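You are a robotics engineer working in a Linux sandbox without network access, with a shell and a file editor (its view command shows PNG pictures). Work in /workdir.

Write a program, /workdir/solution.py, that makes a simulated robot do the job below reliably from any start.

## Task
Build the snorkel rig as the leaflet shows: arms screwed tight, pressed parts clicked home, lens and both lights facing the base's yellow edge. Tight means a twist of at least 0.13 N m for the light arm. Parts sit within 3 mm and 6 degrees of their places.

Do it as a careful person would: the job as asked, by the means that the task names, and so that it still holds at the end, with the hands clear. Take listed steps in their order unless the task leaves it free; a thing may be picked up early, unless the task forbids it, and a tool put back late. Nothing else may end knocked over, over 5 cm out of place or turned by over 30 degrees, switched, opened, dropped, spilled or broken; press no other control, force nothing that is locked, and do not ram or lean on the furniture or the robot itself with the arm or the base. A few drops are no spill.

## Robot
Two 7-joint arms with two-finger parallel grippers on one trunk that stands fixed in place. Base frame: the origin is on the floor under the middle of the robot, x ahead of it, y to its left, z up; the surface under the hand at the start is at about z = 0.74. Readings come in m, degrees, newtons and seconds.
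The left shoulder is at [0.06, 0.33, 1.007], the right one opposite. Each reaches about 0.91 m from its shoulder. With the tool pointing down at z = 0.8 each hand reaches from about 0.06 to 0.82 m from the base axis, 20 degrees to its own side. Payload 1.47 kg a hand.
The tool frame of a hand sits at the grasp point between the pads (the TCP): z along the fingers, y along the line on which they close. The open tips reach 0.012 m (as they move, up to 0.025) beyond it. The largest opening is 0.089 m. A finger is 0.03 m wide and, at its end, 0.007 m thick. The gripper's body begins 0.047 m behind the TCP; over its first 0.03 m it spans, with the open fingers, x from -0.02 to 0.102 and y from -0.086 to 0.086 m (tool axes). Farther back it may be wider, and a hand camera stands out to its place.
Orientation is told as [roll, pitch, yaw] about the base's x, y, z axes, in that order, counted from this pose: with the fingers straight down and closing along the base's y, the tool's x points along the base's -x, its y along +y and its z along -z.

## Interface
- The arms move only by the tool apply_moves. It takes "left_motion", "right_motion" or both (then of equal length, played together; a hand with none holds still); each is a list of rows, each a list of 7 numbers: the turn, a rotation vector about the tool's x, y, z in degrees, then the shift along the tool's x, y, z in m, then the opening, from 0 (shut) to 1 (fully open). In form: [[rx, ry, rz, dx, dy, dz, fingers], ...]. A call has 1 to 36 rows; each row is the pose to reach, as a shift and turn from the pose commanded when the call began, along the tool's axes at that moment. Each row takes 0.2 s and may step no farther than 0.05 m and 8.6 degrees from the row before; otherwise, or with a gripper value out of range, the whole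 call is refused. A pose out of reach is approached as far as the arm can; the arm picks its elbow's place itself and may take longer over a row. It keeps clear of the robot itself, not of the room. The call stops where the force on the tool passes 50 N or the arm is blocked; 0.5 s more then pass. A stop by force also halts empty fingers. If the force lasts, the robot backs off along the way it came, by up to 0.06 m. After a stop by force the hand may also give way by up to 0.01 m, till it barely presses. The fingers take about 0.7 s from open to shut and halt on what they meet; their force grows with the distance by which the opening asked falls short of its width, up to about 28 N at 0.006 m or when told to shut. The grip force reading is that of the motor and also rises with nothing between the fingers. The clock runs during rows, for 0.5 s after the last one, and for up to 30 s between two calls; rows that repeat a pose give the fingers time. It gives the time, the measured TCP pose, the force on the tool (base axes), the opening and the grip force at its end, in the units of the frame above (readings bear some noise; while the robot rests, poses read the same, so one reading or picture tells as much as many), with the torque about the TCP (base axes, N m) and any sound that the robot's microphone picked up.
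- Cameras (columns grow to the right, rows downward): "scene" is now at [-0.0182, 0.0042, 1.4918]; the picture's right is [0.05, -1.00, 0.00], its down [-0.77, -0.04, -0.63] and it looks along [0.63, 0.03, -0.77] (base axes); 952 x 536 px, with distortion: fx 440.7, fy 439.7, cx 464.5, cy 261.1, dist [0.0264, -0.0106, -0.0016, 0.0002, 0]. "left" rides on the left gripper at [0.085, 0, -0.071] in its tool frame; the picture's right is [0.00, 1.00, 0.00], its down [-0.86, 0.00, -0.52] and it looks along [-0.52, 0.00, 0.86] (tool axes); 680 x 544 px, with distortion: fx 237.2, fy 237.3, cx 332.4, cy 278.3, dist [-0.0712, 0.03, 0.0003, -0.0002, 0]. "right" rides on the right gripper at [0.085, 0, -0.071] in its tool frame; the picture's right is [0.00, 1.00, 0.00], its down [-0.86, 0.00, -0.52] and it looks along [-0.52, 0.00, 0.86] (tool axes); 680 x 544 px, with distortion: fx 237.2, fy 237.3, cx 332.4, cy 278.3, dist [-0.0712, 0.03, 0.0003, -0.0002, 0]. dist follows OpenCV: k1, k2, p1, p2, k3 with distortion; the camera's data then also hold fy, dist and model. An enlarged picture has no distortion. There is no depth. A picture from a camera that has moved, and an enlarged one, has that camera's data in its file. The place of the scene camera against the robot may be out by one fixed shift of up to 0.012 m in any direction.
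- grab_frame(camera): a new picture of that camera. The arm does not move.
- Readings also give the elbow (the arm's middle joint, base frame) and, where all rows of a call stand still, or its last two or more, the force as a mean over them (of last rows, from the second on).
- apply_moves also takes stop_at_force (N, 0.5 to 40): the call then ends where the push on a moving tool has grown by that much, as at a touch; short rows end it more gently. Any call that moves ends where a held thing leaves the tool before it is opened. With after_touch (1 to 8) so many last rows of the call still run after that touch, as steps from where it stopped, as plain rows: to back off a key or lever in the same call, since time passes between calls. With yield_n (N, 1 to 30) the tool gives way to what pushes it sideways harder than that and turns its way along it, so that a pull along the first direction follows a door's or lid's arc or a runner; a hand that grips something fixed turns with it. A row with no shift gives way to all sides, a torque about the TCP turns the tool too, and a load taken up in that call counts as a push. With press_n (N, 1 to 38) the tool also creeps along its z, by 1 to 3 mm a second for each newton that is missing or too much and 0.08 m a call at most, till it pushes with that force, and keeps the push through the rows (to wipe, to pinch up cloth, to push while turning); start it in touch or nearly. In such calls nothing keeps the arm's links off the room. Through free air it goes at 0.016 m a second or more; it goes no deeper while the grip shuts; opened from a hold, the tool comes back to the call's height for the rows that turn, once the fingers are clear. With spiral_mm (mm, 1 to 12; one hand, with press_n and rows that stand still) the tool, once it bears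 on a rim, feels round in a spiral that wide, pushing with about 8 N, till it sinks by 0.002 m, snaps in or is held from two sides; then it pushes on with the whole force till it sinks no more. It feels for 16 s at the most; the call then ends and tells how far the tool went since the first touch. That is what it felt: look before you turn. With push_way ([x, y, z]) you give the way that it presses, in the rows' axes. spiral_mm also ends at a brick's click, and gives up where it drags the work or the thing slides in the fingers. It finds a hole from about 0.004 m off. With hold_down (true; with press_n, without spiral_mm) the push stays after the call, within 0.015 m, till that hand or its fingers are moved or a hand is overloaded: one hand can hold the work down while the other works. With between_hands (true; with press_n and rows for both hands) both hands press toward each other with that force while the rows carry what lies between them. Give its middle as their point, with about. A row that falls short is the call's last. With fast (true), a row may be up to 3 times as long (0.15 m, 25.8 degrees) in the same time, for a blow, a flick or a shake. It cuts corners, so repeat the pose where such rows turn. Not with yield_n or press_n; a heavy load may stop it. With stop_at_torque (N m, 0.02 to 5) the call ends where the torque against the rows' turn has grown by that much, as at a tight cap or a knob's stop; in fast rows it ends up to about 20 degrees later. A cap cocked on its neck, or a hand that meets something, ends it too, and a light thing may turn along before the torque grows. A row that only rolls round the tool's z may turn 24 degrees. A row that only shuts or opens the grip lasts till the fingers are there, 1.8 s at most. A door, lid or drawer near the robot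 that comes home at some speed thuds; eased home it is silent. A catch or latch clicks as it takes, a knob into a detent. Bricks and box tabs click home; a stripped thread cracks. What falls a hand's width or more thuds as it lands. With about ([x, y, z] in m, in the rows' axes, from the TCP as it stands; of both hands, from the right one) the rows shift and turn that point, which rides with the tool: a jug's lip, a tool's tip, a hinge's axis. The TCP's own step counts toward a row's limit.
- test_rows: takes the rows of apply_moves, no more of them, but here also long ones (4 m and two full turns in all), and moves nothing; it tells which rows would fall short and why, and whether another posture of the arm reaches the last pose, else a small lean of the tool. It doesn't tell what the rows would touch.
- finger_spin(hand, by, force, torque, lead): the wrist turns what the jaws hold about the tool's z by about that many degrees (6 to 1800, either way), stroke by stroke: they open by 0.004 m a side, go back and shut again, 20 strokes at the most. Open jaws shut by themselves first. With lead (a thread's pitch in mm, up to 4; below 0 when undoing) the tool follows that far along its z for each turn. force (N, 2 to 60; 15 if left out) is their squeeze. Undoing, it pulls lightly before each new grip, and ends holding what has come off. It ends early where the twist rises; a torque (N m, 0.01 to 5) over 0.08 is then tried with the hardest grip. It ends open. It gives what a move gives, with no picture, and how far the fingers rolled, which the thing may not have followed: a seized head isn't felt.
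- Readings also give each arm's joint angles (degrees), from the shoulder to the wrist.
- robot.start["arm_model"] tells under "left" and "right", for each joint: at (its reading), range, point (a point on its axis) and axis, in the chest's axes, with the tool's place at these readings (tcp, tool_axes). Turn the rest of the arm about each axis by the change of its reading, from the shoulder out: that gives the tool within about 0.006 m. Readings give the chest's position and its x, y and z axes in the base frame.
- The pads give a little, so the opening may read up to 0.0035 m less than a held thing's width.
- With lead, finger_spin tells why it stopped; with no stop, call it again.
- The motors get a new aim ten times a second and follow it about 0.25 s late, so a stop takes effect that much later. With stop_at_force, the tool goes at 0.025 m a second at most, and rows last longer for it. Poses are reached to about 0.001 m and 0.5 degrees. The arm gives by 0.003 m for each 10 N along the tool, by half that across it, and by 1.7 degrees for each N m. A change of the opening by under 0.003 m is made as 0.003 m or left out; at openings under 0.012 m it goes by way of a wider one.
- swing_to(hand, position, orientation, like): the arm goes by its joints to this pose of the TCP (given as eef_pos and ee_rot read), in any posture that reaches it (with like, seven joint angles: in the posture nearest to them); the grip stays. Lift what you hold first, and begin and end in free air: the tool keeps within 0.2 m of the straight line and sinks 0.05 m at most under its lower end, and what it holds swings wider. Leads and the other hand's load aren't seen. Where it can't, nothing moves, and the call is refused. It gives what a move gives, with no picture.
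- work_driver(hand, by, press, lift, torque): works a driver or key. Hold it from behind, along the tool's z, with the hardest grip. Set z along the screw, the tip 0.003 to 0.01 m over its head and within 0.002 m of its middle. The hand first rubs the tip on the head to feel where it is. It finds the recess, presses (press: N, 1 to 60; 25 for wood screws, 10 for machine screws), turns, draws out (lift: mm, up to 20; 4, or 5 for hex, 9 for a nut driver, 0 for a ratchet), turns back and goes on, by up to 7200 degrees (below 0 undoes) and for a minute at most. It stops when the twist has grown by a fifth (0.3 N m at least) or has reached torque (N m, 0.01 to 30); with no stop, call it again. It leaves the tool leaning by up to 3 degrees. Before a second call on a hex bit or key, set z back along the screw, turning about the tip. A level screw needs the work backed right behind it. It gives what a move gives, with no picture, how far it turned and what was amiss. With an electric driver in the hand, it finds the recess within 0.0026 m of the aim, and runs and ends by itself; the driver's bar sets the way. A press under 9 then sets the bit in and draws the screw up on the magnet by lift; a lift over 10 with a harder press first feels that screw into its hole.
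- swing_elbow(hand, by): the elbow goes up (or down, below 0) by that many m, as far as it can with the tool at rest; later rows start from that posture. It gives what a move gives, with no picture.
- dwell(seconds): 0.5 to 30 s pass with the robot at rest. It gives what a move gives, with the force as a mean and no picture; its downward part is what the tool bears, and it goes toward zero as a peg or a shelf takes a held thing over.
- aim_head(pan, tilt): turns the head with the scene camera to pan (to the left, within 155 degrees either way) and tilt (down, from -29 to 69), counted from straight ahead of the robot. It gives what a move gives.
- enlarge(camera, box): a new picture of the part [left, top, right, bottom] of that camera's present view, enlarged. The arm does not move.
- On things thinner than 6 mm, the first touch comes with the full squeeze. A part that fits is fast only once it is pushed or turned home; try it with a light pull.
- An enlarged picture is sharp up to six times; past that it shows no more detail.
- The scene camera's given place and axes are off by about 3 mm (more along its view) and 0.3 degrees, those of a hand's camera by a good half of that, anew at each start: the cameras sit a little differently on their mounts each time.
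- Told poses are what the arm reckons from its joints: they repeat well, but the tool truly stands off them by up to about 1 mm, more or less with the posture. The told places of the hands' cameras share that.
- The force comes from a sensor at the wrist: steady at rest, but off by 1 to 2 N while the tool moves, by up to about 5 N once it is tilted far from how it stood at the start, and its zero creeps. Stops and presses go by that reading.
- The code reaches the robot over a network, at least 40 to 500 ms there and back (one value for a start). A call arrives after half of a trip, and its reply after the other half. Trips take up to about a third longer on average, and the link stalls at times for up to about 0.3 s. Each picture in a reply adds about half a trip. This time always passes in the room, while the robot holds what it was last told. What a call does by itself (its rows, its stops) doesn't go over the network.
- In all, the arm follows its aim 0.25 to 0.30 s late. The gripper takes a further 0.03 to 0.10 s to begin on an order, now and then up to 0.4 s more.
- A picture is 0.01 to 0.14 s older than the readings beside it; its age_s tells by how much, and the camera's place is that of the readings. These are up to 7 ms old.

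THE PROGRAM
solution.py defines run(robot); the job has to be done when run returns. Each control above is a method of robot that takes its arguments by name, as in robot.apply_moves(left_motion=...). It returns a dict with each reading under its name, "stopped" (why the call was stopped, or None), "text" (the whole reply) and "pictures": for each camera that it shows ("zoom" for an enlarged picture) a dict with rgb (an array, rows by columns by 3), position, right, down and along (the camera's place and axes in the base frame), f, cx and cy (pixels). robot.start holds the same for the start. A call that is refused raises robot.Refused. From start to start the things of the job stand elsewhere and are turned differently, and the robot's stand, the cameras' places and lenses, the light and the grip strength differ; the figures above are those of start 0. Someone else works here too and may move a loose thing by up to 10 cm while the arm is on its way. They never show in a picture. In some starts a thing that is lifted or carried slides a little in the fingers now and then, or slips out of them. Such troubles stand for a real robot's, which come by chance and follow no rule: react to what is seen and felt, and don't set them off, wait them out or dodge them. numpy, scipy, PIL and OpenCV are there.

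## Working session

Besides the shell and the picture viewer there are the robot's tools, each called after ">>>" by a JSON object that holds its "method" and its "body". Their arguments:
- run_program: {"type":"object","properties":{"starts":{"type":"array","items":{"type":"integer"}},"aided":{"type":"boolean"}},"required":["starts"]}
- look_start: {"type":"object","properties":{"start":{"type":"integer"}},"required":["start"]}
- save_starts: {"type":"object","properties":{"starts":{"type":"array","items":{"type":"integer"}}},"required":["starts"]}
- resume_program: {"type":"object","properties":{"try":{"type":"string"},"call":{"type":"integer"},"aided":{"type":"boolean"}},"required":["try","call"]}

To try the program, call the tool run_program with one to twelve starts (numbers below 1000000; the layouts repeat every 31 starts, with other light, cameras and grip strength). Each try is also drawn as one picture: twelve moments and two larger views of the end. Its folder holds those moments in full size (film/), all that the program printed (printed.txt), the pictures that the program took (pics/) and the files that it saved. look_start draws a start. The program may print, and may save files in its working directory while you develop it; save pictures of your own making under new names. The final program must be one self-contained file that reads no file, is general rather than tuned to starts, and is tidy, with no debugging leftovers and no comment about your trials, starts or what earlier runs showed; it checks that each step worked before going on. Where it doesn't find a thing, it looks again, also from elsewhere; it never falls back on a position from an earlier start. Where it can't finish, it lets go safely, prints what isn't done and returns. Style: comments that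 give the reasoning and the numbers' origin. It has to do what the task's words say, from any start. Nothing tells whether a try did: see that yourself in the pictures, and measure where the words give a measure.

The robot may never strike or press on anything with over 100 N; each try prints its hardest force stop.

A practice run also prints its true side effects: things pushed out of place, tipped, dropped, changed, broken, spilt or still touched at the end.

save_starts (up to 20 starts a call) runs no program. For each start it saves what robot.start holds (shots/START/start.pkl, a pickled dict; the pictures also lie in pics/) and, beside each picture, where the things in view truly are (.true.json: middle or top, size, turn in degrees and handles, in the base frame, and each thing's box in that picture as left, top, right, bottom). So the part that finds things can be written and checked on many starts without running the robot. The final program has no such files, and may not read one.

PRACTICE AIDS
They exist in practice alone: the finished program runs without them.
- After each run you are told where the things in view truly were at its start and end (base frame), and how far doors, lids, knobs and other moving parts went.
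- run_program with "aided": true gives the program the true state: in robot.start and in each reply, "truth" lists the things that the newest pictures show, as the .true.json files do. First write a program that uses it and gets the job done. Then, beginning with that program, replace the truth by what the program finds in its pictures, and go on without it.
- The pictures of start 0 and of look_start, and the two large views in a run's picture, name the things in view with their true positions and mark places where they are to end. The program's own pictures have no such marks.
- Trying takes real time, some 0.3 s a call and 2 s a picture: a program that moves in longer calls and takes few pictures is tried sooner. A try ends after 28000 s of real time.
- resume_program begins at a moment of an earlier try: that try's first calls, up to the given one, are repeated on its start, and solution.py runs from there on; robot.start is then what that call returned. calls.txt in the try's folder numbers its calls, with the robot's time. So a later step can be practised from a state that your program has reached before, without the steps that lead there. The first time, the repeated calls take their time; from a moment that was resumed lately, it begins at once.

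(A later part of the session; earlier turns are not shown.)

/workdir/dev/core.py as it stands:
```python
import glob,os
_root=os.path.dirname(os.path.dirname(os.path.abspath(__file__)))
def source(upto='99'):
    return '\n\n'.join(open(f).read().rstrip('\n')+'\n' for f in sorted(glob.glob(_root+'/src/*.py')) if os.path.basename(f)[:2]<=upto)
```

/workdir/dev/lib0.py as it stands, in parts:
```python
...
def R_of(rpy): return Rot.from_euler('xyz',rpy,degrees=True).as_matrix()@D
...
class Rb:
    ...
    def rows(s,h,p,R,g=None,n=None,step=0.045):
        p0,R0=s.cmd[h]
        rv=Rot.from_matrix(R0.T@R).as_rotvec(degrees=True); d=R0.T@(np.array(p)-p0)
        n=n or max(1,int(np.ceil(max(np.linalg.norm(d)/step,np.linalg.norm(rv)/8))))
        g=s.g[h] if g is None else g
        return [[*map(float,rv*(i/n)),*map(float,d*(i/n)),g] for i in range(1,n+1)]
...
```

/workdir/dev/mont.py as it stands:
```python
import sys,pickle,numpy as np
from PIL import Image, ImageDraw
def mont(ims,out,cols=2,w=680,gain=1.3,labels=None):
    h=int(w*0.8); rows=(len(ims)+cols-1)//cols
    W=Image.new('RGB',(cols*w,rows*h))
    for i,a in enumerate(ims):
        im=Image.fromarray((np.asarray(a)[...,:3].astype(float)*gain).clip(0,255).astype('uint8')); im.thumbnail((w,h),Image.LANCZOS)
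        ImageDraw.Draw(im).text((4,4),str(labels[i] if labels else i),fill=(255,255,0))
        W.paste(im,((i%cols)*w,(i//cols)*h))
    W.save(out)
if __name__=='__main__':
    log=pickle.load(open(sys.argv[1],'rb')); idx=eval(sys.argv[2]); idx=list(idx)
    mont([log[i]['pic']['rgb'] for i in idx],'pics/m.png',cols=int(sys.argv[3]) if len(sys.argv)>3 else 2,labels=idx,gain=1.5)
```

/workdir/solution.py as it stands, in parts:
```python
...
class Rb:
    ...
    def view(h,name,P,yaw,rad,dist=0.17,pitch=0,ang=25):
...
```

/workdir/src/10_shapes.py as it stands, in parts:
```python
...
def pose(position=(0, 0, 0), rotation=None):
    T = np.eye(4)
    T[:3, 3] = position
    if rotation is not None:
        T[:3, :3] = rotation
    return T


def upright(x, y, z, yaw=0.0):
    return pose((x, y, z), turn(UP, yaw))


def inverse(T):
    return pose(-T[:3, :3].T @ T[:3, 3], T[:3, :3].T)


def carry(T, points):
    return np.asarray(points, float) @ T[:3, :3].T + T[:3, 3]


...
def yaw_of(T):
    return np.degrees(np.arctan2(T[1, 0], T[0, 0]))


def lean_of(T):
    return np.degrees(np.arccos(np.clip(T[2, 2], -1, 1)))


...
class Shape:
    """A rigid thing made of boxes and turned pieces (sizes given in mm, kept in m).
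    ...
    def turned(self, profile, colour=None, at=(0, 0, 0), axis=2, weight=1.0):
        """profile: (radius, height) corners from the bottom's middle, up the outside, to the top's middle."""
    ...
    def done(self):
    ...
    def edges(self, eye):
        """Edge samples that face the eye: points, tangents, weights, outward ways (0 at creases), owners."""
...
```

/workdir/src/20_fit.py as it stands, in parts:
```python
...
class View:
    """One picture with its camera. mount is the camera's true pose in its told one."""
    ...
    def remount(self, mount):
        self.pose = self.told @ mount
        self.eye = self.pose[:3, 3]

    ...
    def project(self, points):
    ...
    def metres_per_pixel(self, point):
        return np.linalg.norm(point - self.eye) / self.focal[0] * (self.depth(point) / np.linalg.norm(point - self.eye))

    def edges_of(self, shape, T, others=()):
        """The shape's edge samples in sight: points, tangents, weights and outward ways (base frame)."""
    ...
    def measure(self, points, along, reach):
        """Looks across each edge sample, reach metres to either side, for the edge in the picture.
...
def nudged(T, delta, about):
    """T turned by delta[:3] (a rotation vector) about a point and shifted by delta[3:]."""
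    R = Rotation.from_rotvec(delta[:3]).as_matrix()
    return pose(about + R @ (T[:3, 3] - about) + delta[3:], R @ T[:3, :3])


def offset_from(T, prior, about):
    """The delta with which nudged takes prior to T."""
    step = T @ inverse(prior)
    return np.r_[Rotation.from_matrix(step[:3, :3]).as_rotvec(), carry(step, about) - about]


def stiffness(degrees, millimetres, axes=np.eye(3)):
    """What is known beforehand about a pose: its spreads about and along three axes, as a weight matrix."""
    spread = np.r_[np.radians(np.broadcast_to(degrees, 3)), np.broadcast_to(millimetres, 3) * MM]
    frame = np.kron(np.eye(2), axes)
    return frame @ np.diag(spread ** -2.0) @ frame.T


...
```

View /workdir/pics/m.png

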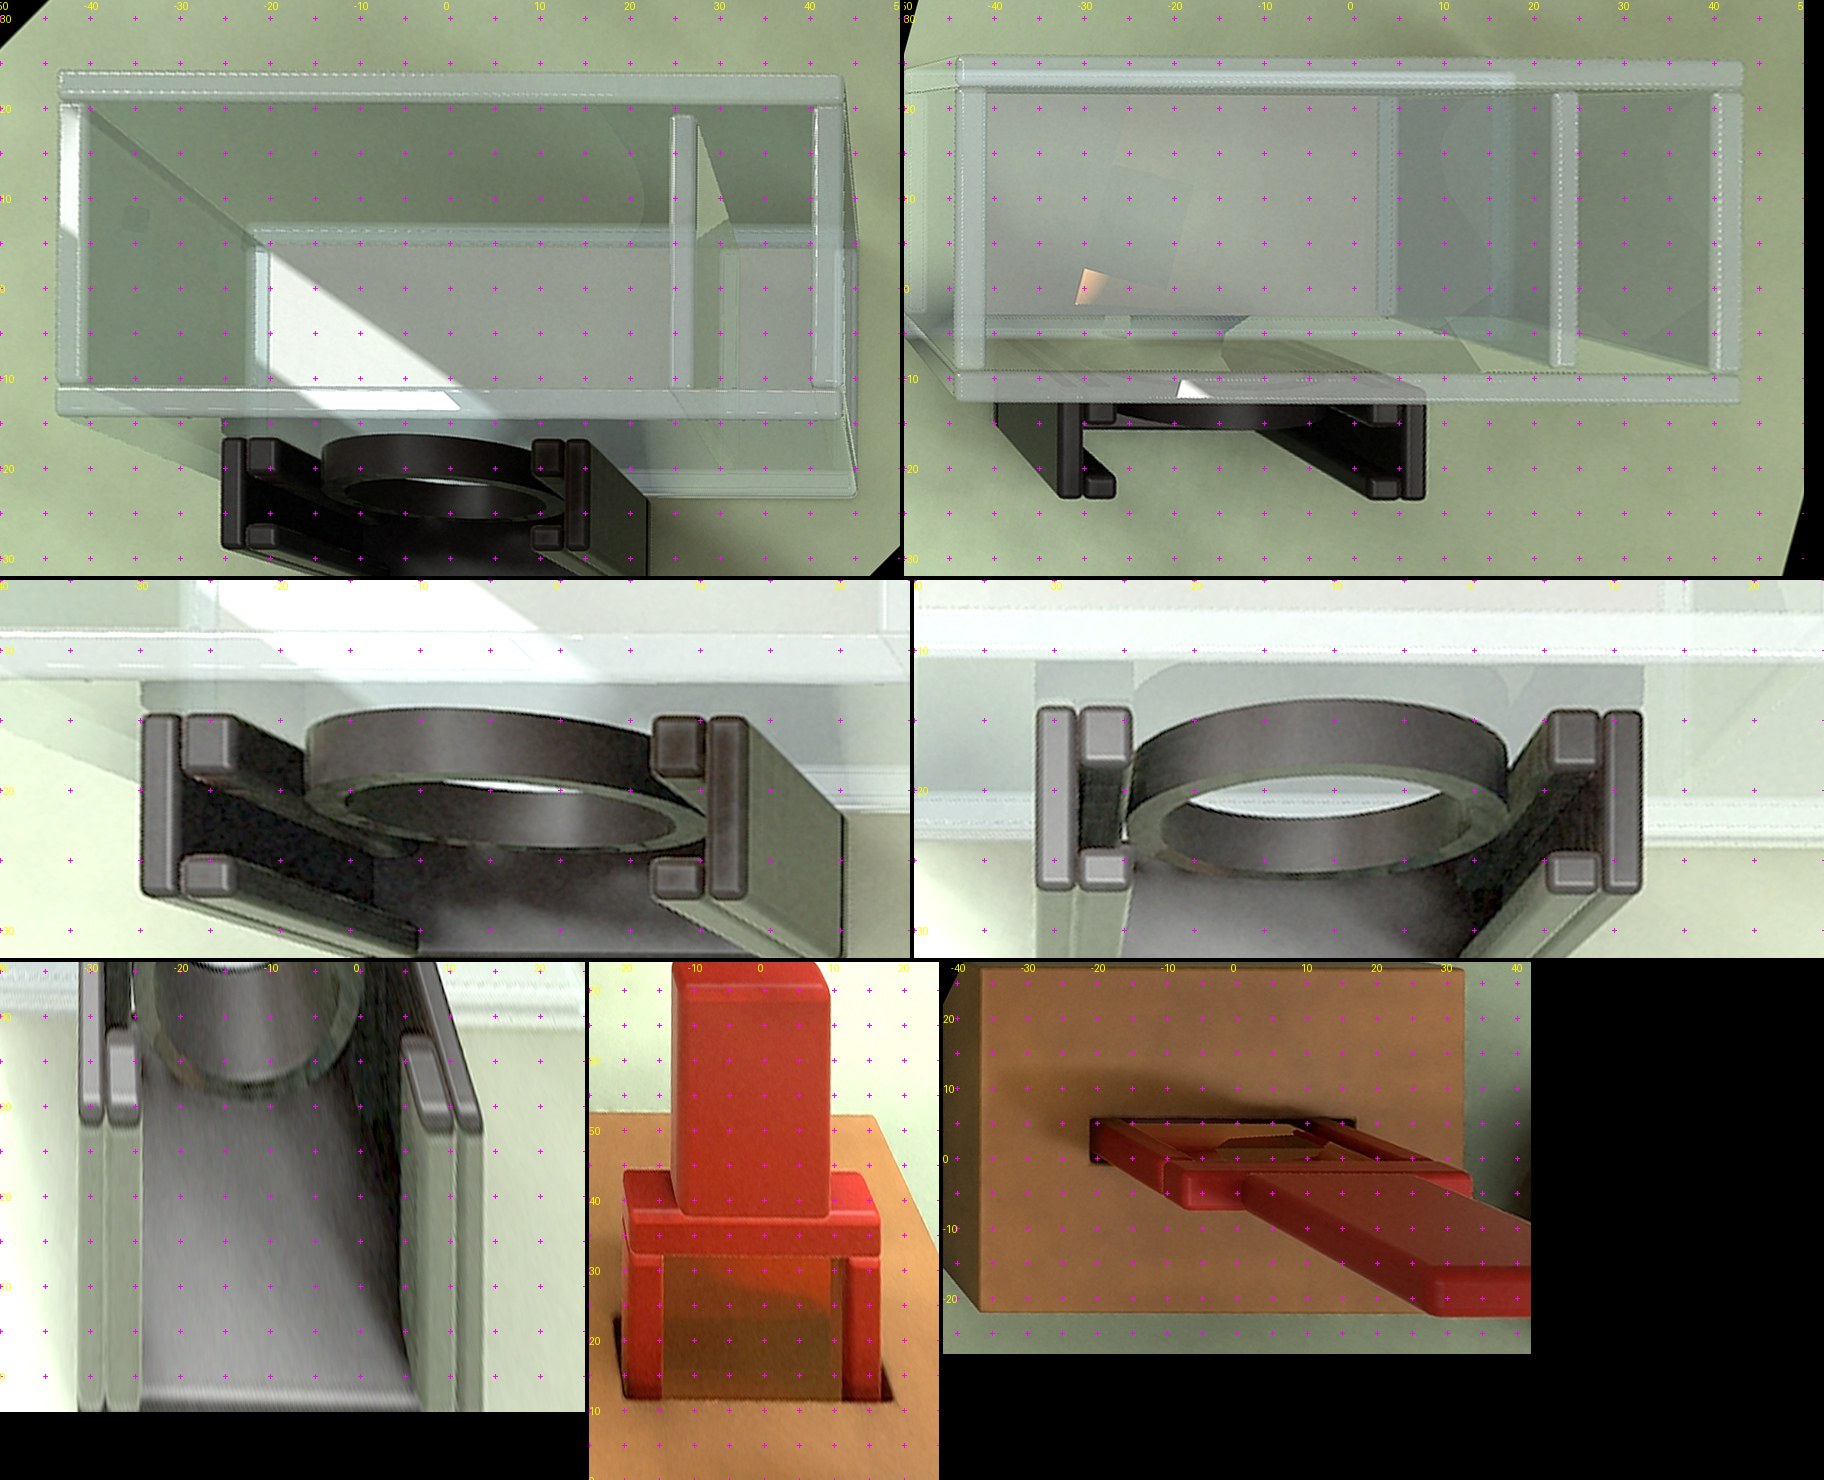

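```bash
cd /workdir; cat > dev/pmodels.py <<'EOF'
COLOUR_INDEX={c:i for i,c in enumerate('table black orange blue purple teal green red yellow white clear steel wood'.split())}
P0=dict(
 base=dict(L=125,W=40,h=10,b=1.5,yl=70,y0=-41.5,y1=-35,yz0=3,yz=11,pr=5,ph=100,tr=4,th=114,tc=1.2,px=100,cx=44,cy=19.7,cw=4,ch=16,g0=-32.5,g1=16,cb=0.7,cyo=0),
 housing=dict(L=43,W=19,h=42,w=3.3,b=0.7,d0=23.7,d1=26.5,dh=39,fl=3,hx=-9,ho=21.7,hi=18.8,hr=15.2,hy=-31.8,s0=-23.2,s1=-28.9,hh=29,hb=0.6,hf=3,rr=14,rz=22,ry=-23.2),
 camera=dict(L=31,y0=-13,y1=15,h=52,b=2,bx=20,by=1,br=4.5,bh=52.4,lx=0,lz=21,lr=11,ly=-15),
 cartridge=dict(L=6,W=14.5,h=52,b=1),
 filter=dict(L=18,W=2.5,h=37,b=0.7,tl=11,tw=2.5,th=68,f=5),
 stand=dict(L=35,W=25,h=16,b=0.5),
 lid=dict(L=46.5,W=22.5,h=25,b=1.5,pl=20,pw=11,ph=26,pb=0.5),
 level=dict(r=13,h=17,c=1,ri=11),
 float=dict(r=23,h=42,c=1,ri=8.5,ci=1.5),
 grip=dict(r=15,h=85,c=0.6,ri=5.8),
 bar=dict(L=116,W=14,h=8,b=0.7,hr=6,pr=4,ph=17,pc=0.8,px=100),
 arm=dict(nr=13,nh=16,nc=0.5,r=7,h=104,pr=4.5,ph=114,pc=1),
 light=dict(r=15,z=29,yb=31,yf=-31,c=3,br=16,b0=-28,b1=-15,sr=10,sy=-3,hr=4.7,sc=0.5),
)
def mk(name,p,step=2.0):
    g=type('P',(),p); s=Shape(step)
    if name=='base':
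        s.box((-g.L,g.L),(-g.W,g.W),(0,g.h),'black',g.b); s.box((-g.yl,g.yl),(g.y0,g.y1),(g.yz0,g.yz),'yellow',0.3)
        for x in(-g.px,g.px):
            s.rod(g.pr,(g.h,g.ph),'steel',(x,0,0)); s.rod(g.tr,(g.ph,g.th),'steel',(x,0,0),chamfer=g.tc)
        X=g.cx+g.cw; o=g.cyo
        s.box((-X,X),(o+g.cy,o+g.cy+g.cw),(g.h-2,g.ch),'steel',g.cb)
        for a in((-X,g.g0),(g.g1,X)): s.box(a,(o-g.cy-g.cw,o-g.cy),(g.h-2,g.ch),'steel',g.cb)
        for a in(-1,1): s.box((a*g.cx,a*X),(o-g.cy,o+g.cy),(g.h-2,g.ch),'steel',g.cb)
    if name=='housing':
        for a in(-1,1):
            s.box((-g.L,g.L),(a*g.W,a*(g.W-g.w)),(0,g.h),'clear',g.b); s.box((a*g.L,a*(g.L-g.w)),(-g.W+g.w,g.W-g.w),(0,g.h),'clear',g.b)
            s.box((g.hx+a*g.ho,g.hx+a*g.hi),(g.hy,-g.W),(0,g.hh),'black',g.hb)
            s.box((g.hx+a*g.hr,g.hx+a*g.hi),(g.hy,g.s1),(0,g.hh),'black',g.hb); s.box((g.hx+a*g.hr,g.hx+a*g.hi),(g.s0,-g.W),(0,g.hh),'black',g.hb)
        s.box((g.d0,g.d1),(-g.W+g.w,g.W-g.w),(g.fl,g.dh),'clear',g.b)
        s.box((g.hx-g.hi,g.hx+g.hi),(g.hy,-g.W),(0,g.hf),'black',g.hb)
        s.rod(g.rr,(g.ry,-g.W),'black',(g.hx,0,g.rz),1)
    if name=='camera':
        s.box((-g.L,g.L),(g.y0,g.y1),(0,g.h),'white',g.b); s.rod(g.br,(g.h-1,g.bh),'red',(g.bx,g.by,0)); s.rod(g.lr,(g.ly,g.y0+1),'black',(g.lx,0,g.lz),1)
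    if name in('cartridge','stand'): s.box((-g.L,g.L),(-g.W,g.W),(0,g.h),'purple',g.b)
    if name=='filter':
        s.box((-g.L,g.L),(-g.W,g.W),(g.h-g.f,g.h),'red',g.b); s.box((-g.tl,g.tl),(-g.tw,g.tw),(g.h-1,g.th),'red',g.b)
        for a in(-1,1): s.box((a*g.L,a*(g.L-g.f)),(-g.W,g.W),(10,g.h-g.f),'red',g.b)
    if name=='lid':
        s.box((-g.L,g.L),(-g.W,g.W),(0,g.h),'teal',g.b); s.box((-g.pl,g.pl),(-g.pw,g.pw),(g.h-1,g.ph),'black',g.pb)
    if name=='level': s.turned([(0,0),(g.r,0),(g.r,g.h-g.c),(g.r-g.c,g.h),(g.ri,g.h),(0,g.h)],'green')
    if name=='float': s.turned([(0,0),(g.r-g.c,0),(g.r,g.c),(g.r,g.h-g.c),(g.r-g.c,g.h),(g.ri+g.ci,g.h),(g.ri,g.h-g.ci),(0,g.h-g.ci)],'orange')
    if name=='grip': s.turned([(0,0),(g.r,0),(g.r,g.h-g.c),(g.r-g.c,g.h),(g.ri,g.h),(0,g.h)],'blue')
    if name=='bar':
        s.box((-g.L,g.L),(-g.W,g.W),(0,g.h),'steel',g.b); s.rod(g.pr,(g.h,g.ph),'steel',chamfer=g.pc)
        for x in(-g.px,g.px): s.turned([(0,g.h),(g.hr,g.h),(g.hr,g.h+.02),(0,g.h+.02)],None,(x,0,0))
    if name=='arm':
        s.rod(g.nr,(0,g.nh),'steel',chamfer=g.nc); s.rod(g.r,(g.nh,g.h),'black'); s.rod(g.pr,(g.h,g.ph),'steel',chamfer=g.pc)
    if name=='light':
        s.rod(g.r,(g.yf,g.yb),'yellow',(0,0,g.z),1,chamfer=g.c); s.rod(g.br,(g.b0,g.b1),'black',(0,0,g.z),1)
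        s.turned([(0,0),(g.hr,0),(g.sr-g.sc,0),(g.sr,g.sc),(g.sr,g.z-8),(0,g.z-8)],'black',(0,g.sy,0))
    return s.done()
EOF
cat > dev/bundle.py <<'EOF'
from scipy.spatial import cKDTree
from PIL import Image, ImageDraw
def overlay(view,things,gain=1.5,up=1):
    im=Image.fromarray((view.rgb*float(gain)).clip(0,255).astype('uint8')).resize(tuple(view.size*up),Image.BICUBIC); d=ImageDraw.Draw(im)
    for i,(s,T) in enumerate(things):
        p,a,w,o=view.edges_of(s,T,[*things[:i],*things[i+1:]])
        for (u,v),oo in zip((view.project(p)+.5)*up-.5,o):
            d.ellipse([u-1,v-1,u+1,v+1],fill=(0,255,255) if oo.any() else (255,0,255))
    return np.asarray(im)
def bundle(obs,objs,params,mounts,reaches,fixed=(),psig=1.5,fk=0.25,verbose=True,P00=None):
    """obs: list of (view,cam,objname); objs: name->dict(model,T,known)"""
    pn=[(m,k) for m in sorted(set(o['model'] for o in objs.values())) for k in params[m] if (m,k) not in fixed and (m,'*') not in fixed]
    P00=P00 or {m:dict(p) for m,p in params.items()}
    on=list(objs); cn=list(mounts); N=len(pn)+6*len(on)+6*len(cn)+3*len(obs)
    oo=len(pn); co=oo+6*len(on); vo=co+6*len(cn)
    for o in objs.values(): o.setdefault('prior',o['T'].copy())
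    shift=np.zeros((len(obs),3))
    for reach in reaches:
        shapes={m:mk(m,params[m]) for m in set(o['model'] for o in objs.values())}
        pert={(m,k):mk(m,{**params[m],k:params[m][k]+0.01}) for m,k in pn}
        Js,ms,ws=[],[],[]; stats=[]
        for vi,(v,cam,name) in enumerate(obs):
            v.remount(mounts[cam]); v.pose[:3,3]+=shift[vi]; o=objs[name]; s=shapes[o['model']]; T=o['T']
            p,a,w,_=v.edges_of(s,T,o.get('others',()))
            if len(p)<6: continue
            ac,miss,clear=v.measure(p,a,reach*MM)
            J=np.zeros((len(p),N)); eye=carry(inverse(T),v.eye)
            e0=s.edges(eye)[0]; idx=cKDTree(e0).query(carry(inverse(T),p))[1]
            for j,(m,k) in enumerate(pn):
                if m!=o['model']: continue
                e1=pert[m,k].edges(eye)[0]
                d=(e1[idx] if len(e1)==len(e0) else e1[cKDTree(e1).query(e0[idx])[1]])-e0[idx]
                dd=((d@T[:3,:3].T)*ac).sum(1)/0.01; J[:,j]=np.where(np.abs(dd)<5e-3,dd,0)
            ab=carry(o['prior'],s.middle); i=oo+6*on.index(name); J[:,i:i+6]=np.c_[np.cross(p-ab,ac),ac]
            i=co+6*cn.index(cam); J[:,i:i+6]=-np.c_[np.cross(p-v.eye,ac)@v.pose[:3,:3],ac@v.pose[:3,:3]]
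            J[:,vo+3*vi:vo+3*vi+3]=-ac
            Js.append(J); ms.append(miss); ws.append(w*clear*min(1,100/w.sum())/max(0.1e-3,0.4*v.metres_per_pixel(p.mean(0)))**2)
            stats.append(round(float(np.average((clear>0)*np.exp(-(miss/0.35e-3)**2),weights=w)),2))
        J,miss,w0=np.vstack(Js),np.concatenate(ms),np.concatenate(ws)
        K=np.zeros((N,N)); drift=np.zeros(N)
        for j,(m,k) in enumerate(pn): K[j,j]=1/psig**2; drift[j]=params[m][k]-P00[m][k]
        for i,n in enumerate(on):
            o=objs[n]; i=oo+6*i; K[i:i+6,i:i+6]=o['known']; drift[i:i+6]=offset_from(o['T'],o['prior'],carry(o['prior'],shapes[o['model']].middle))
        for i,c in enumerate(cn):
            i=co+6*i; K[i:i+6,i:i+6]=stiffness(0.2,2) if c!='scene' else stiffness(0.4,8); drift[i:i+6]=offset_from(mounts[c],np.eye(4),np.zeros(3))
        K[vo:,vo:]=np.eye(N-vo)/(fk*1e-3)**2; drift[vo:]=shift.ravel()
        d=np.zeros(N)
        for _ in range(4):
            w=w0/(1+((miss-J@d)/(0.35*reach*MM))**2)**2
            Hh=J.T@(J*w[:,None])+K; d=np.linalg.solve(Hh,J.T@(w*miss)-K@drift)
        for j,(m,k) in enumerate(pn): params[m][k]=float(params[m][k]+np.clip(d[j],-reach,reach))
        for m,k in pn:
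            if k in('b','cb','hb','pb','c','tc','pc','nc','sc','ci'): params[m][k]=max(params[m][k],0.05)
        for i,n in enumerate(on):
            o=objs[n]; o['T']=nudged(o['T'],d[oo+6*i:oo+6*i+6],carry(o['prior'],shapes[o['model']].middle))
        for i,c in enumerate(cn): mounts[c]=mounts[c]@nudged(np.eye(4),d[co+6*i:co+6*i+6],np.zeros(3))
        shift+=d[vo:].reshape(-1,3)
    for vi,(v,cam,name) in enumerate(obs): v.remount(mounts[cam]); v.pose[:3,3]+=shift[vi]
    if verbose:
        sd=np.sqrt(np.diag(np.linalg.inv(Hh)))
        print('met',stats)
        for m in sorted(set(m for m,k in pn)): print(m,' '.join(f"{k}={params[m][k]:.2f}{'?' if sd[j]>0.3 else ''}" for j,(mm,k) in enumerate(pn) if mm==m))
        for c in cn: x=offset_from(mounts[c],np.eye(4),np.zeros(3)); print(c,np.degrees(x[:3]).round(2),(x[3:]*1e3).round(2))
        for n,o in objs.items(): print(n,o['T'][:3,3].round(4),round(yaw_of(o['T']),2),round(lean_of(o['T']),2),end=' | ')
        print('\nshift rms',(shift.std(0)*1e3).round(2))
EOF
cat > dev/fit1.py <<'EOF'
import sys; sys.path.insert(0,'/workdir/dev')
import core,pickle,copy
exec(core.source('20')); exec(open('dev/pmodels.py').read()); exec(open('dev/bundle.py').read())
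from mont import mont
log=pickle.load(open('runs/006_start1/log.pkl','rb'))
flat=stiffness([0.01,0.01,3],[3,3,0.02])
objs=dict(
 base=dict(model='base',T=upright(0.548,-0.07,0.74,-90),known=flat),
 housing=dict(model='housing',T=upright(0.465,-0.323,0.74,125)@pose((0,0.0063,0)),known=flat),
 camera=dict(model='camera',T=upright(0.378,-0.163,0.74,-53),known=flat),
 cart=dict(model='cartridge',T=upright(0.447,-0.514,0.74,-69),known=flat),
 level=dict(model='level',T=upright(0.542,-0.505,0.74,0),known=flat),
 filter=dict(model='filter',T=upright(0.626,-0.331,0.746,-84),known=flat),
 lid=dict(model='lid',T=upright(0.718,-0.256,0.74,87),known=flat),
 float=dict(model='float',T=upright(0.615,-0.414,0.74,0),known=flat),
)
obs=[(View(l['pic']),l['hand'],{'post':'base'}.get(l['name'],l['name'])) for l in log if {'post':'base'}.get(l['name'],l['name']) in objs]
params=copy.deepcopy(P0); mounts={'right':np.eye(4)}
bundle(obs,objs,params,mounts,[4,3,2,1.5,1],fixed=[(m,'*') for m in P0])
bundle(obs,objs,params,mounts,[2,1.5,1.5,1,1,0.7,0.7,0.5,0.5,0.4,0.4],fixed=[('camera','y1'),('camera','h'),('cartridge','h'),('float','h'),('level','h'),('housing','h')])
pickle.dump((params,mounts,objs),open('dev/fit1.pkl','wb'))
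ims=[overlay(v,[(mk(objs[n]['model'],params[objs[n]['model']]),objs[n]['T'])]) for v,c,n in obs]
mont([ims[i] for i in (2,3,5,6,8,12,14,17,19,20,24,25)],'pics/m.png',cols=4,w=480,gain=1)
EOF
time python3 dev/fit1.py
```

```text
met [0.6, 0.67, 0.64, 0.61, 0.67, 0.51, 0.36, 0.56, 0.89, 0.91, 0.88, 0.88, 0.82, 0.71, 0.63, 0.67, 0.64, 0.57, 0.72, 0.89, 0.56, 0.46, 0.37, 0.57, 0.78, 0.84]
right [-0.2  -0.06 -0.16] [-0.47 -0.36  2.34]
base [ 0.5487 -0.0696  0.74  ] -89.97 0.01 | housing [ 0.4605 -0.3264  0.74  ] 124.93 0.01 | camera [ 0.3789 -0.1633  0.74  ] -52.82 0.0 | cart [ 0.4482 -0.5144  0.74  ] -68.99 0.0 | level [ 0.5428 -0.5056  0.74  ] -0.0 0.0 | filter [ 0.6267 -0.3307  0.746 ] -84.17 0.0 | lid [ 0.7182 -0.2562  0.74  ] 87.35 0.01 | float [ 0.6155 -0.4144  0.74  ] -0.0 0.0 | 
shift rms [0.41 0.24 0.48]
met [0.64, 0.73, 0.73, 0.76, 0.81, 0.86, 0.89, 0.89, 0.9, 0.91, 0.89, 0.87, 0.88, 0.9, 0.85, 0.74, 0.81, 0.83, 0.74, 0.9, 0.63, 0.82, 0.6, 0.81, 0.85, 0.89]
base L=125.41 W=39.99 h=9.67? b=1.85? yl=70.30 y0=-42.35 y1=-35.58 yz0=4.71? yz=10.07 pr=5.00 ph=99.70? tr=4.00 th=114.19 tc=1.15 px=100.53 cx=44.43 cy=20.33 cw=2.83 ch=17.03 g0=-32.61? g1=16.37 cb=0.11 cyo=-0.13
camera L=31.08 y0=-12.12 b=2.91 bx=18.07 by=1.45 br=5.06 bh=52.40 lx=1.13? lz=20.39? lr=11.90 ly=-14.62
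cartridge L=5.91 W=14.42 b=0.80
filter L=17.89 W=2.49 h=35.95 b=0.51 tl=10.72 tw=2.19 th=68.20 f=4.95
float r=22.88 c=0.05 ri=8.65 ci=1.13
housing L=42.89 W=18.83 w=3.10 b=0.17 d0=23.85 d1=26.50 dh=39.83 fl=3.19 hx=-7.95 ho=21.49 hi=18.95 hr=14.33 hy=-32.04 s0=-23.46 s1=-29.22 hh=30.01 hb=1.10 hf=3.40 rr=13.28 rz=21.83 ry=-23.54
level r=13.25 c=1.81 ri=11.39
lid L=45.16 W=20.99 h=26.29 b=0.05 pl=21.16? pw=10.65 ph=27.66 pb=0.05?
right [-0.06 -0.04 -0.22] [-0.55  0.17  2.81]
base [ 0.5489 -0.0697  0.74  ] -89.88 0.0 | housing [ 0.4606 -0.3265  0.74  ] 124.9 0.0 | camera [ 0.3796 -0.1631  0.74  ] -52.71 0.0 | cart [ 0.4482 -0.5143  0.74  ] -68.99 0.0 | level [ 0.5427 -0.5055  0.74  ] 0.0 0.0 | filter [ 0.6267 -0.3309  0.746 ] -84.08 0.0 | lid [ 0.7184 -0.255   0.74  ] 87.42 0.0 | float [ 0.6157 -0.4146  0.74  ] 0.0 0.0 | 
shift rms [0.24 0.12 0.2 ]
real	0m14.256s
user	0m14.872s
sys	0m0.437s
```

View /workdir/pics/m.png

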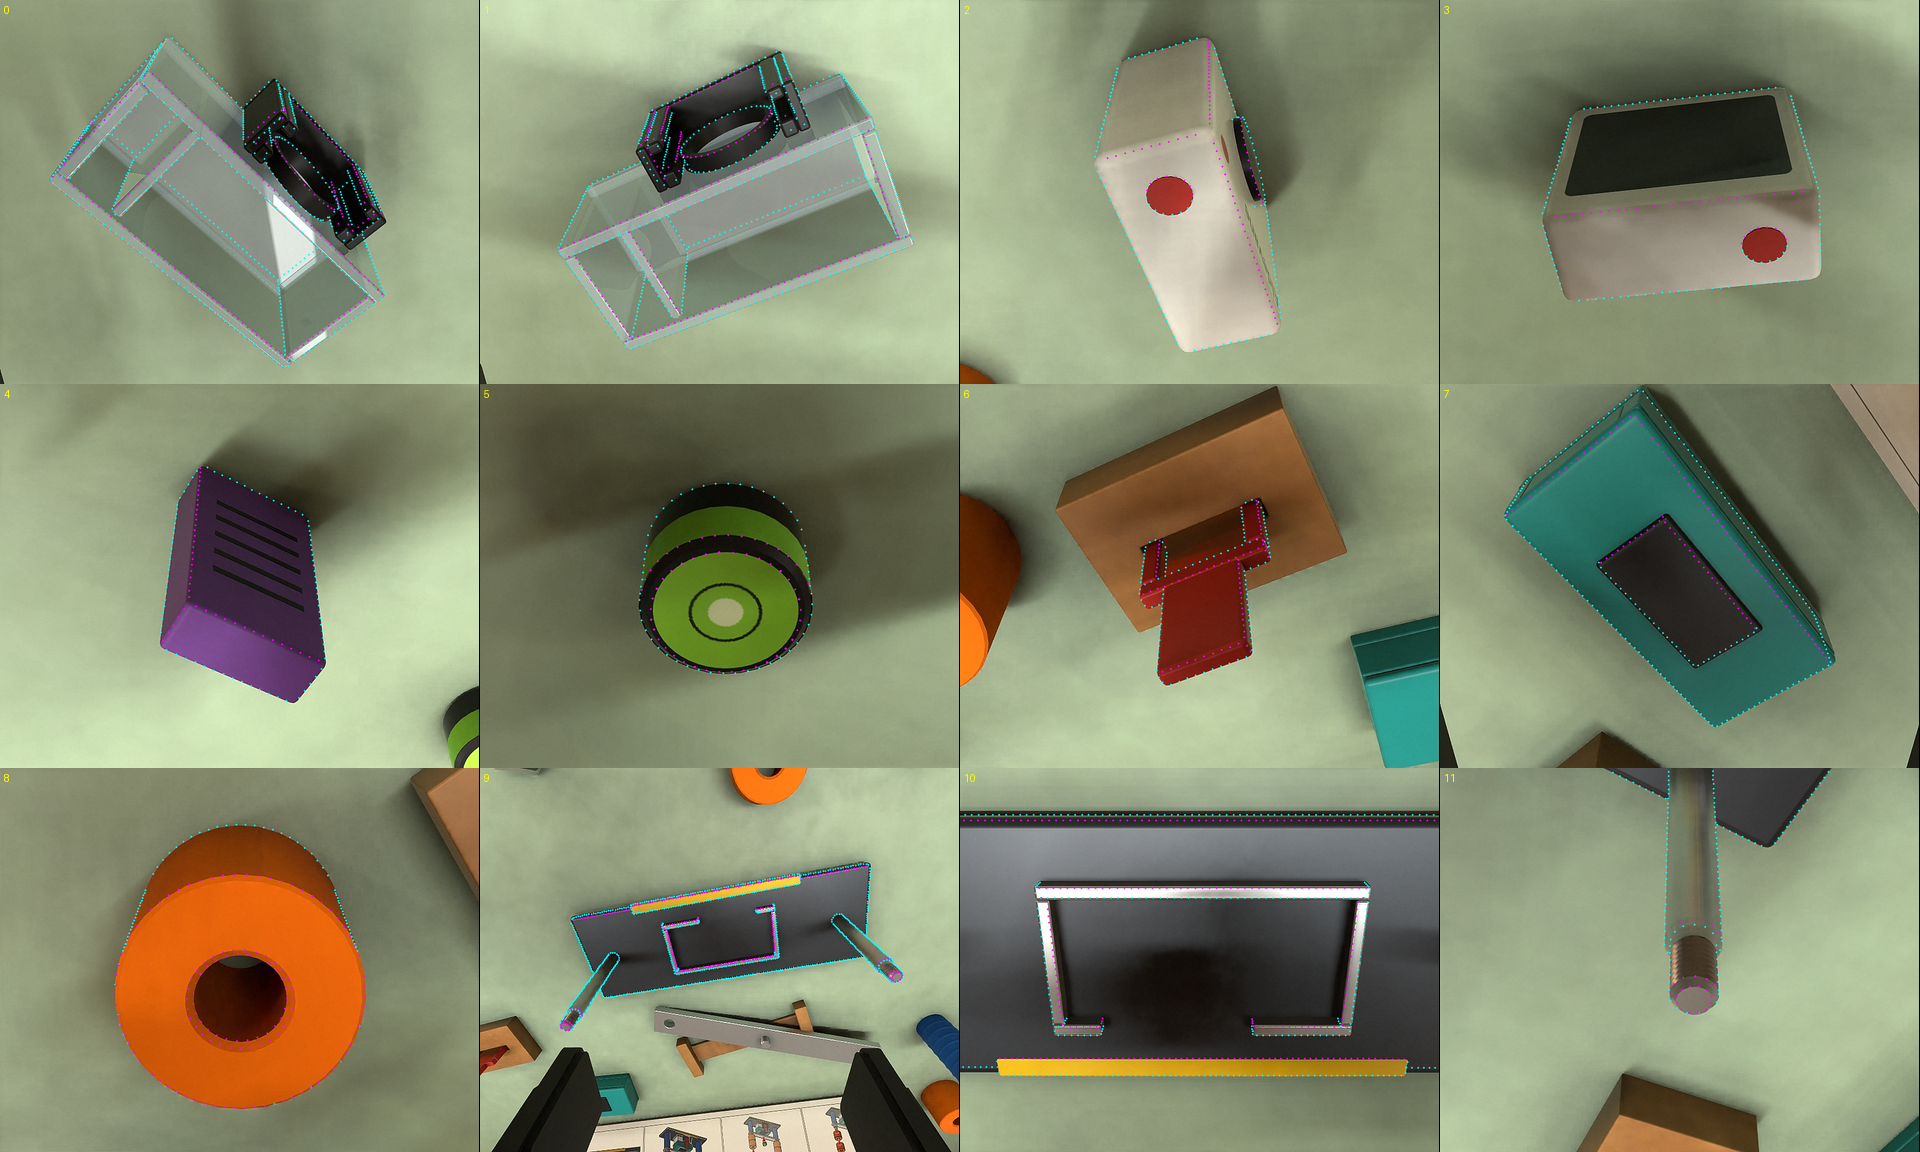

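```bash
cd /workdir; cat dev/lib0.py > solution.py; cat >> solution.py <<'EOF'
def run(robot):
    b=Rb(robot)
    n=12
    L=b.rows('left',[0.30,0.46,1.1],R_of([0,0,20 if robot.start['left_joint angles'][6]<0 else -10]),n=n); R=b.rows('right',[0.30,-0.46,1.1],R_of([0,0,-20 if robot.start['right_joint angles'][6]<0 else 10]),n=n)
    o=robot.apply_moves(left_motion=L,right_motion=R)
    o=robot.aim_head(pan=0,tilt=52)
    g=robot.grab_frame(camera='scene'); pic=g['pictures']['scene']
    out=dict(read={k:v for k,v in o.items() if k not in('pictures',)},wide=pic,truth=robot.start['truth']+g['truth'],tiles=[])
    uv=project(pic,np.array([[x,y,z] for x in(0.25,1.0) for y in(-0.66,0.62) for z in(0.74,0.8)]))
    lo,hi=np.maximum(uv.min(0),0),np.minimum(uv.max(0),[952,536])
    for j,(v0,v1) in enumerate(((0,0.55),(0.4,1))):
        for u0,u1 in ((0,0.55),(0.45,1)) if j else ((0.1,0.55),(0.45,0.9)):
            box=[lo[0]+u0*(hi-lo)[0],lo[1]+v0*(hi-lo)[1],lo[0]+u1*(hi-lo)[0],lo[1]+v1*(hi-lo)[1]]
            out['tiles'].append(robot.enlarge(camera='scene',box=[int(x) for x in box])['pictures']['zoom'])
    out['left']=robot.grab_frame(camera='left')['pictures']['left']
    out['right']=robot.grab_frame(camera='right')['pictures']['right']
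    robot.dwell(seconds=30)
    pickle.dump(out,open('survey.pkl','wb'))
EOF
```

```text
(no output)
```

>>> {"method": "run_program", "body": {"starts": [0,3,4,7,9,15], "aided": true}}

```text
start 0: the program ran to its end; ended at 36 s after 10 calls; force stops 0; side effects: none; picture: runs/007_start0/film.png
truly, at the start (base frame, m): rig base middle [0.515, 0.019, 0.797], turned 117.0 degrees; white dive camera middle [0.713, -0.299, 0.766], turned -94.0 degrees; anti-fog cartridge middle [0.53, -0.419, 0.766], turned -72.0 degrees; dive filter middle [0.588, -0.327, 0.78], turned -84.0 degrees; bridge bar middle [0.748, 0.084, 0.762], turned -91.0 degrees; blue grip middle [0.589, 0.212, 0.782], turned 148.0 degrees; orange float middle [0.819, 0.281, 0.761], turned -144.0 degrees; orange float middle [0.501, 0.199, 0.761], turned -146.0 degrees; blue grip middle [0.657, 0.194, 0.782], turned 114.0 degrees; orange float middle [0.782, -0.279, 0.761], turned -116.0 degrees; orange float middle [0.683, -0.124, 0.761], turned -26.0 degrees; dive housing middle [0.454, -0.212, 0.761], turned 91.0 degrees; housing lid middle [0.585, -0.181, 0.753], turned 65.0 degrees; bubble level middle [0.528, -0.33, 0.748], turned -180.0 degrees; light arm middle [0.613, 0.476, 0.809], turned -56.0 degrees; dive light middle [0.528, 0.452, 0.767], turned -121.0 degrees
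truly, at the end (base frame, m): rig base middle [0.515, 0.019, 0.797], turned 117.0 degrees; white dive camera middle [0.713, -0.299, 0.766], turned -94.0 degrees; anti-fog cartridge middle [0.53, -0.419, 0.766], turned -72.0 degrees; dive filter middle [0.588, -0.327, 0.78], turned -84.0 degrees; bridge bar middle [0.748, 0.084, 0.762], turned -91.0 degrees; blue grip middle [0.589, 0.212, 0.782], turned 148.0 degrees; orange float middle [0.819, 0.281, 0.761], turned -144.0 degrees; orange float middle [0.501, 0.199, 0.761], turned -146.0 degrees; blue grip middle [0.657, 0.194, 0.782], turned 114.0 degrees; orange float middle [0.782, -0.279, 0.761], turned -116.0 degrees; orange float middle [0.683, -0.124, 0.761], turned -26.0 degrees; dive housing middle [0.454, -0.212, 0.761], turned 91.0 degrees; housing lid middle [0.585, -0.181, 0.753], turned 65.0 degrees; bubble level middle [0.528, -0.33, 0.748], turned -180.0 degrees; light arm middle [0.613, 0.476, 0.809], turned -56.0 degrees; dive light middle [0.528, 0.452, 0.767], turned -121.0 degrees

start 3: the program ran to its end; ended at 36 s after 10 calls; force stops 0; side effects: none; picture: runs/007_start3/film.png
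truly, at the start (base frame, m): rig base middle [0.465, 0.172, 0.797], turned 178.0 degrees; white dive camera middle [0.768, -0.225, 0.766], turned -141.0 degrees; anti-fog cartridge middle [0.573, -0.364, 0.766], turned -95.0 degrees; dive filter middle [0.616, -0.247, 0.78], turned -77.0 degrees; bridge bar middle [0.799, 0.028, 0.762], turned -82.0 degrees; blue grip middle [0.613, 0.049, 0.782], turned -116.0 degrees; orange float middle [0.923, 0.396, 0.761], turned 18.0 degrees; orange float middle [0.734, 0.235, 0.761], turned 117.0 degrees; blue grip middle [0.429, 0.333, 0.782], turned -86.0 degrees; orange float middle [0.706, -0.337, 0.761], turned -88.0 degrees; orange float middle [0.472, -0.332, 0.761], turned -28.0 degrees; dive housing middle [0.445, 0.006, 0.761], turned -9.0 degrees; housing lid middle [0.605, -0.085, 0.753], turned 78.0 degrees; bubble level middle [0.7, -0.067, 0.748], turned -37.0 degrees; light arm middle [0.738, 0.511, 0.809], turned -66.0 degrees; dive light middle [0.676, 0.394, 0.767], turned -146.0 degrees
truly, at the end (base frame, m): rig base middle [0.465, 0.172, 0.797], turned 178.0 degrees; white dive camera middle [0.768, -0.225, 0.766], turned -141.0 degrees; anti-fog cartridge middle [0.573, -0.364, 0.766], turned -95.0 degrees; dive filter middle [0.616, -0.247, 0.78], turned -77.0 degrees; bridge bar middle [0.799, 0.028, 0.762], turned -82.0 degrees; blue grip middle [0.613, 0.049, 0.782], turned -116.0 degrees; orange float middle [0.923, 0.396, 0.761], turned 18.0 degrees; orange float middle [0.734, 0.235, 0.761], turned 117.0 degrees; blue grip middle [0.429, 0.333, 0.782], turned -86.0 degrees; orange float middle [0.706, -0.337, 0.761], turned -88.0 degrees; orange float middle [0.472, -0.332, 0.761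], turned -28.0 degrees; dive housing middle [0.445, 0.006, 0.761], turned -9.0 degrees; housing lid middle [0.605, -0.085, 0.753], turned 78.0 degrees; bubble level middle [0.7, -0.067, 0.748], turned -37.0 degrees; light arm middle [0.738, 0.511, 0.809], turned -66.0 degrees; dive light middle [0.676, 0.394, 0.767], turned -146.0 degrees

start 4: the program ran to its end; ended at 40 s after 10 calls; force stops 0; side effects: none; picture: runs/007_start4/film.png
truly, at the start (base frame, m): rig base middle [0.589, -0.044, 0.797], turned -92.0 degrees; white dive camera middle [0.402, -0.13, 0.766], turned 59.0 degrees; anti-fog cartridge middle [0.5, -0.384, 0.766], turned -51.0 degrees; dive filter middle [0.628, -0.47, 0.78], turned -75.0 degrees; bridge bar middle [0.723, -0.153, 0.748], turned -102.0 degrees; blue grip middle [0.632, 0.128, 0.782], turned 140.0 degrees; orange float middle [0.794, 0.124, 0.761], turned -154.0 degrees; orange float middle [0.688, 0.053, 0.761], turned 30.0 degrees; blue grip middle [0.496, -0.024, 0.782], turned -105.0 degrees; orange float middle [0.626, -0.357, 0.761], turned -84.0 degrees; orange float middle [0.583, -0.234, 0.761], turned 164.0 degrees; dive housing middle [0.463, -0.232, 0.761], turned 104.0 degrees; housing lid middle [0.334, -0.297, 0.753], turned 83.0 degrees; bubble level middle [0.44, -0.358, 0.748], turned -149.0 degrees; light arm middle [0.582, 0.369, 0.809], turned -59.0 degrees; dive light middle [0.433, 0.333, 0.762], turned 101.0 degrees
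truly, at the end (base frame, m): rig base middle [0.589, -0.044, 0.797], turned -92.0 degrees; white dive camera middle [0.402, -0.13, 0.766], turned 59.0 degrees; anti-fog cartridge middle [0.5, -0.384, 0.766], turned -51.0 degrees; dive filter middle [0.628, -0.47, 0.78], turned -75.0 degrees; bridge bar middle [0.723, -0.153, 0.748], turned -102.0 degrees; blue grip middle [0.632, 0.128, 0.782], turned 140.0 degrees; orange float middle [0.794, 0.124, 0.761], turned -154.0 degrees; orange float middle [0.688, 0.053, 0.761], turned 30.0 degrees; blue grip middle [0.496, -0.024, 0.782], turned -105.0 degrees; orange float middle [0.626, -0.357, 0.761], turned -84.0 degrees; orange float middle [0.583, -0.234, 0.761], turned 164.0 degrees; dive housing middle [0.463, -0.232, 0.761], turned 104.0 degrees; housing lid middle [0.334, -0.297, 0.753], turned 83.0 degrees; bubble level middle [0.44, -0.358, 0.748], turned -149.0 degrees; light arm middle [0.582, 0.369, 0.809], turned -59.0 degrees; dive light middle [0.433, 0.333, 0.762], turned 101.0 degrees

start 7: the program ran to its end; ended at 38 s after 10 calls; force stops 0; side effects: none; picture: runs/007_start7/film.png
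truly, at the start (base frame, m): rig base middle [0.616, 0.158, 0.797], turned -102.0 degrees; white dive camera middle [0.548, -0.501, 0.766], turned 149.0 degrees; anti-fog cartridge middle [0.65, -0.317, 0.766], turned -75.0 degrees; dive filter middle [0.575, -0.305, 0.78], turned -98.0 degrees; bridge bar middle [0.726, 0.045, 0.762], turned -88.0 degrees; blue grip middle [0.481, 0.143, 0.782], turned -124.0 degrees; orange float middle [0.785, 0.501, 0.761], turned -103.0 degrees; orange float middle [0.937, 0.333, 0.761], turned 31.0 degrees; blue grip middle [0.462, 0.199, 0.782], turned 11.0 degrees; orange float middle [0.813, -0.335, 0.761], turned -105.0 degrees; orange float middle [0.455, -0.255, 0.761], turned -140.0 degrees; dive housing middle [0.443, -0.103, 0.761], turned 145.0 degrees; housing lid middle [0.456, 0.018, 0.753], turned -125.0 degrees; bubble level middle [0.736, -0.433, 0.748], turned -62.0 degrees; light arm middle [0.746, 0.421, 0.809], turned -90.0 degrees; dive light middle [0.59, 0.497, 0.757], turned 14.0 degrees
truly, at the end (base frame, m): rig base middle [0.616, 0.158, 0.797], turned -102.0 degrees; white dive camera middle [0.548, -0.501, 0.766], turned 149.0 degrees; anti-fog cartridge middle [0.65, -0.317, 0.766], turned -75.0 degrees; dive filter middle [0.575, -0.305, 0.78], turned -98.0 degrees; bridge bar middle [0.726, 0.045, 0.762], turned -88.0 degrees; blue grip middle [0.481, 0.143, 0.782], turned -124.0 degrees; orange float middle [0.785, 0.501, 0.761], turned -103.0 degrees; orange float middle [0.937, 0.333, 0.761], turned 31.0 degrees; blue grip middle [0.462, 0.199, 0.782], turned 11.0 degrees; orange float middle [0.813, -0.335, 0.761], turned -105.0 degrees; orange float middle [0.455, -0.255, 0.761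], turned -140.0 degrees; dive housing middle [0.443, -0.103, 0.761], turned 145.0 degrees; housing lid middle [0.456, 0.018, 0.753], turned -125.0 degrees; bubble level middle [0.736, -0.433, 0.748], turned -62.0 degrees; light arm middle [0.746, 0.421, 0.809], turned -90.0 degrees; dive light middle [0.59, 0.497, 0.757], turned 14.0 degrees

start 9: the program ran to its end; ended at 38 s after 10 calls; force stops 0; side effects: none; picture: runs/007_start9/film.png
truly, at the start (base frame, m): rig base middle [0.52, -0.24, 0.797], turned 172.0 degrees; white dive camera middle [0.699, -0.377, 0.766], turned -68.0 degrees; anti-fog cartridge middle [0.544, -0.481, 0.766], turned -64.0 degrees; dive filter middle [0.608, -0.421, 0.78], turned -79.0 degrees; bridge bar middle [0.681, -0.08, 0.752], turned -166.0 degrees; blue grip middle [0.389, 0.123, 0.782], turned 6.0 degrees; orange float middle [0.807, 0.265, 0.761], turned 0.0 degrees; orange float middle [0.706, 0.162, 0.761], turned -6.0 degrees; blue grip middle [0.646, 0.102, 0.782], turned -67.0 degrees; orange float middle [0.888, -0.468, 0.761], turned -171.0 degrees; orange float middle [0.655, -0.562, 0.761], turned -162.0 degrees; dive housing middle [0.479, -0.393, 0.761], turned -78.0 degrees; housing lid middle [0.494, -0.055, 0.753], turned -128.0 degrees; bubble level middle [0.476, -0.586, 0.748], turned 131.0 degrees; light arm middle [0.724, 0.343, 0.809], turned -94.0 degrees; dive light middle [0.62, 0.408, 0.76], turned 165.0 degrees
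truly, at the end (base frame, m): rig base middle [0.52, -0.24, 0.797], turned 172.0 degrees; white dive camera middle [0.699, -0.377, 0.766], turned -68.0 degrees; anti-fog cartridge middle [0.544, -0.481, 0.766], turned -64.0 degrees; dive filter middle [0.608, -0.421, 0.78], turned -79.0 degrees; bridge bar middle [0.681, -0.08, 0.752], turned -166.0 degrees; blue grip middle [0.389, 0.123, 0.782], turned 6.0 degrees; orange float middle [0.807, 0.265, 0.761], turned 0.0 degrees; orange float middle [0.706, 0.162, 0.761], turned -6.0 degrees; blue grip middle [0.646, 0.102, 0.782], turned -67.0 degrees; orange float middle [0.888, -0.468, 0.761], turned -171.0 degrees; orange float middle [0.655, -0.562, 0.761], turned -162.0 degrees; dive housing middle [0.479, -0.393, 0.761], turned -78.0 degrees; housing lid middle [0.494, -0.055, 0.753], turned -128.0 degrees; bubble level middle [0.476, -0.586, 0.748], turned 131.0 degrees; light arm middle [0.724, 0.343, 0.809], turned -94.0 degrees; dive light middle [0.62, 0.408, 0.76], turned 165.0 degrees

start 15: the program ran to its end; ended at 36 s after 10 calls; force stops 0; side effects: none; picture: runs/007_start15/film.png
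truly, at the start (base frame, m): rig base middle [0.574, -0.098, 0.797], turned -92.0 degrees; white dive camera middle [0.652, -0.307, 0.766], turned 83.0 degrees; anti-fog cartridge middle [0.414, -0.42, 0.766], turned -93.0 degrees; dive filter middle [0.635, -0.494, 0.78], turned -72.0 degrees; bridge bar middle [0.739, -0.052, 0.762], turned -86.0 degrees; blue grip middle [0.574, 0.087, 0.782], turned 77.0 degrees; orange float middle [0.475, 0.049, 0.761], turned -149.0 degrees; orange float middle [0.755, 0.128, 0.761], turned 48.0 degrees; blue grip middle [0.419, -0.047, 0.782], turned -92.0 degrees; orange float middle [0.879, -0.433, 0.761], turned -38.0 degrees; orange float middle [0.616, -0.41, 0.761], turned -8.0 degrees; dive housing middle [0.749, -0.524, 0.761], turned 10.0 degrees; housing lid middle [0.52, -0.31, 0.753], turned -119.0 degrees; bubble level middle [0.515, -0.612, 0.748], turned -38.0 degrees; light arm middle [0.723, 0.294, 0.809], turned -91.0 degrees; dive light middle [0.538, 0.246, 0.761], turned 174.0 degrees
truly, at the end (base frame, m): rig base middle [0.574, -0.098, 0.797], turned -92.0 degrees; white dive camera middle [0.652, -0.307, 0.766], turned 83.0 degrees; anti-fog cartridge middle [0.414, -0.42, 0.766], turned -93.0 degrees; dive filter middle [0.635, -0.494, 0.78], turned -72.0 degrees; bridge bar middle [0.739, -0.052, 0.762], turned -86.0 degrees; blue grip middle [0.574, 0.087, 0.782], turned 77.0 degrees; orange float middle [0.475, 0.049, 0.761], turned -149.0 degrees; orange float middle [0.755, 0.128, 0.761], turned 48.0 degrees; blue grip middle [0.419, -0.047, 0.782], turned -92.0 degrees; orange float middle [0.879, -0.433, 0.761], turned -38.0 degrees; orange float middle [0.616, -0.41, 0.761], turned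 -8.0 degrees; dive housing middle [0.749, -0.524, 0.761], turned 10.0 degrees; housing lid middle [0.52, -0.31, 0.753], turned -119.0 degrees; bubble level middle [0.515, -0.612, 0.748], turned -38.0 degrees; light arm middle [0.723, 0.294, 0.809], turned -91.0 degrees; dive light middle [0.538, 0.246, 0.761], turned 174.0 degrees
```

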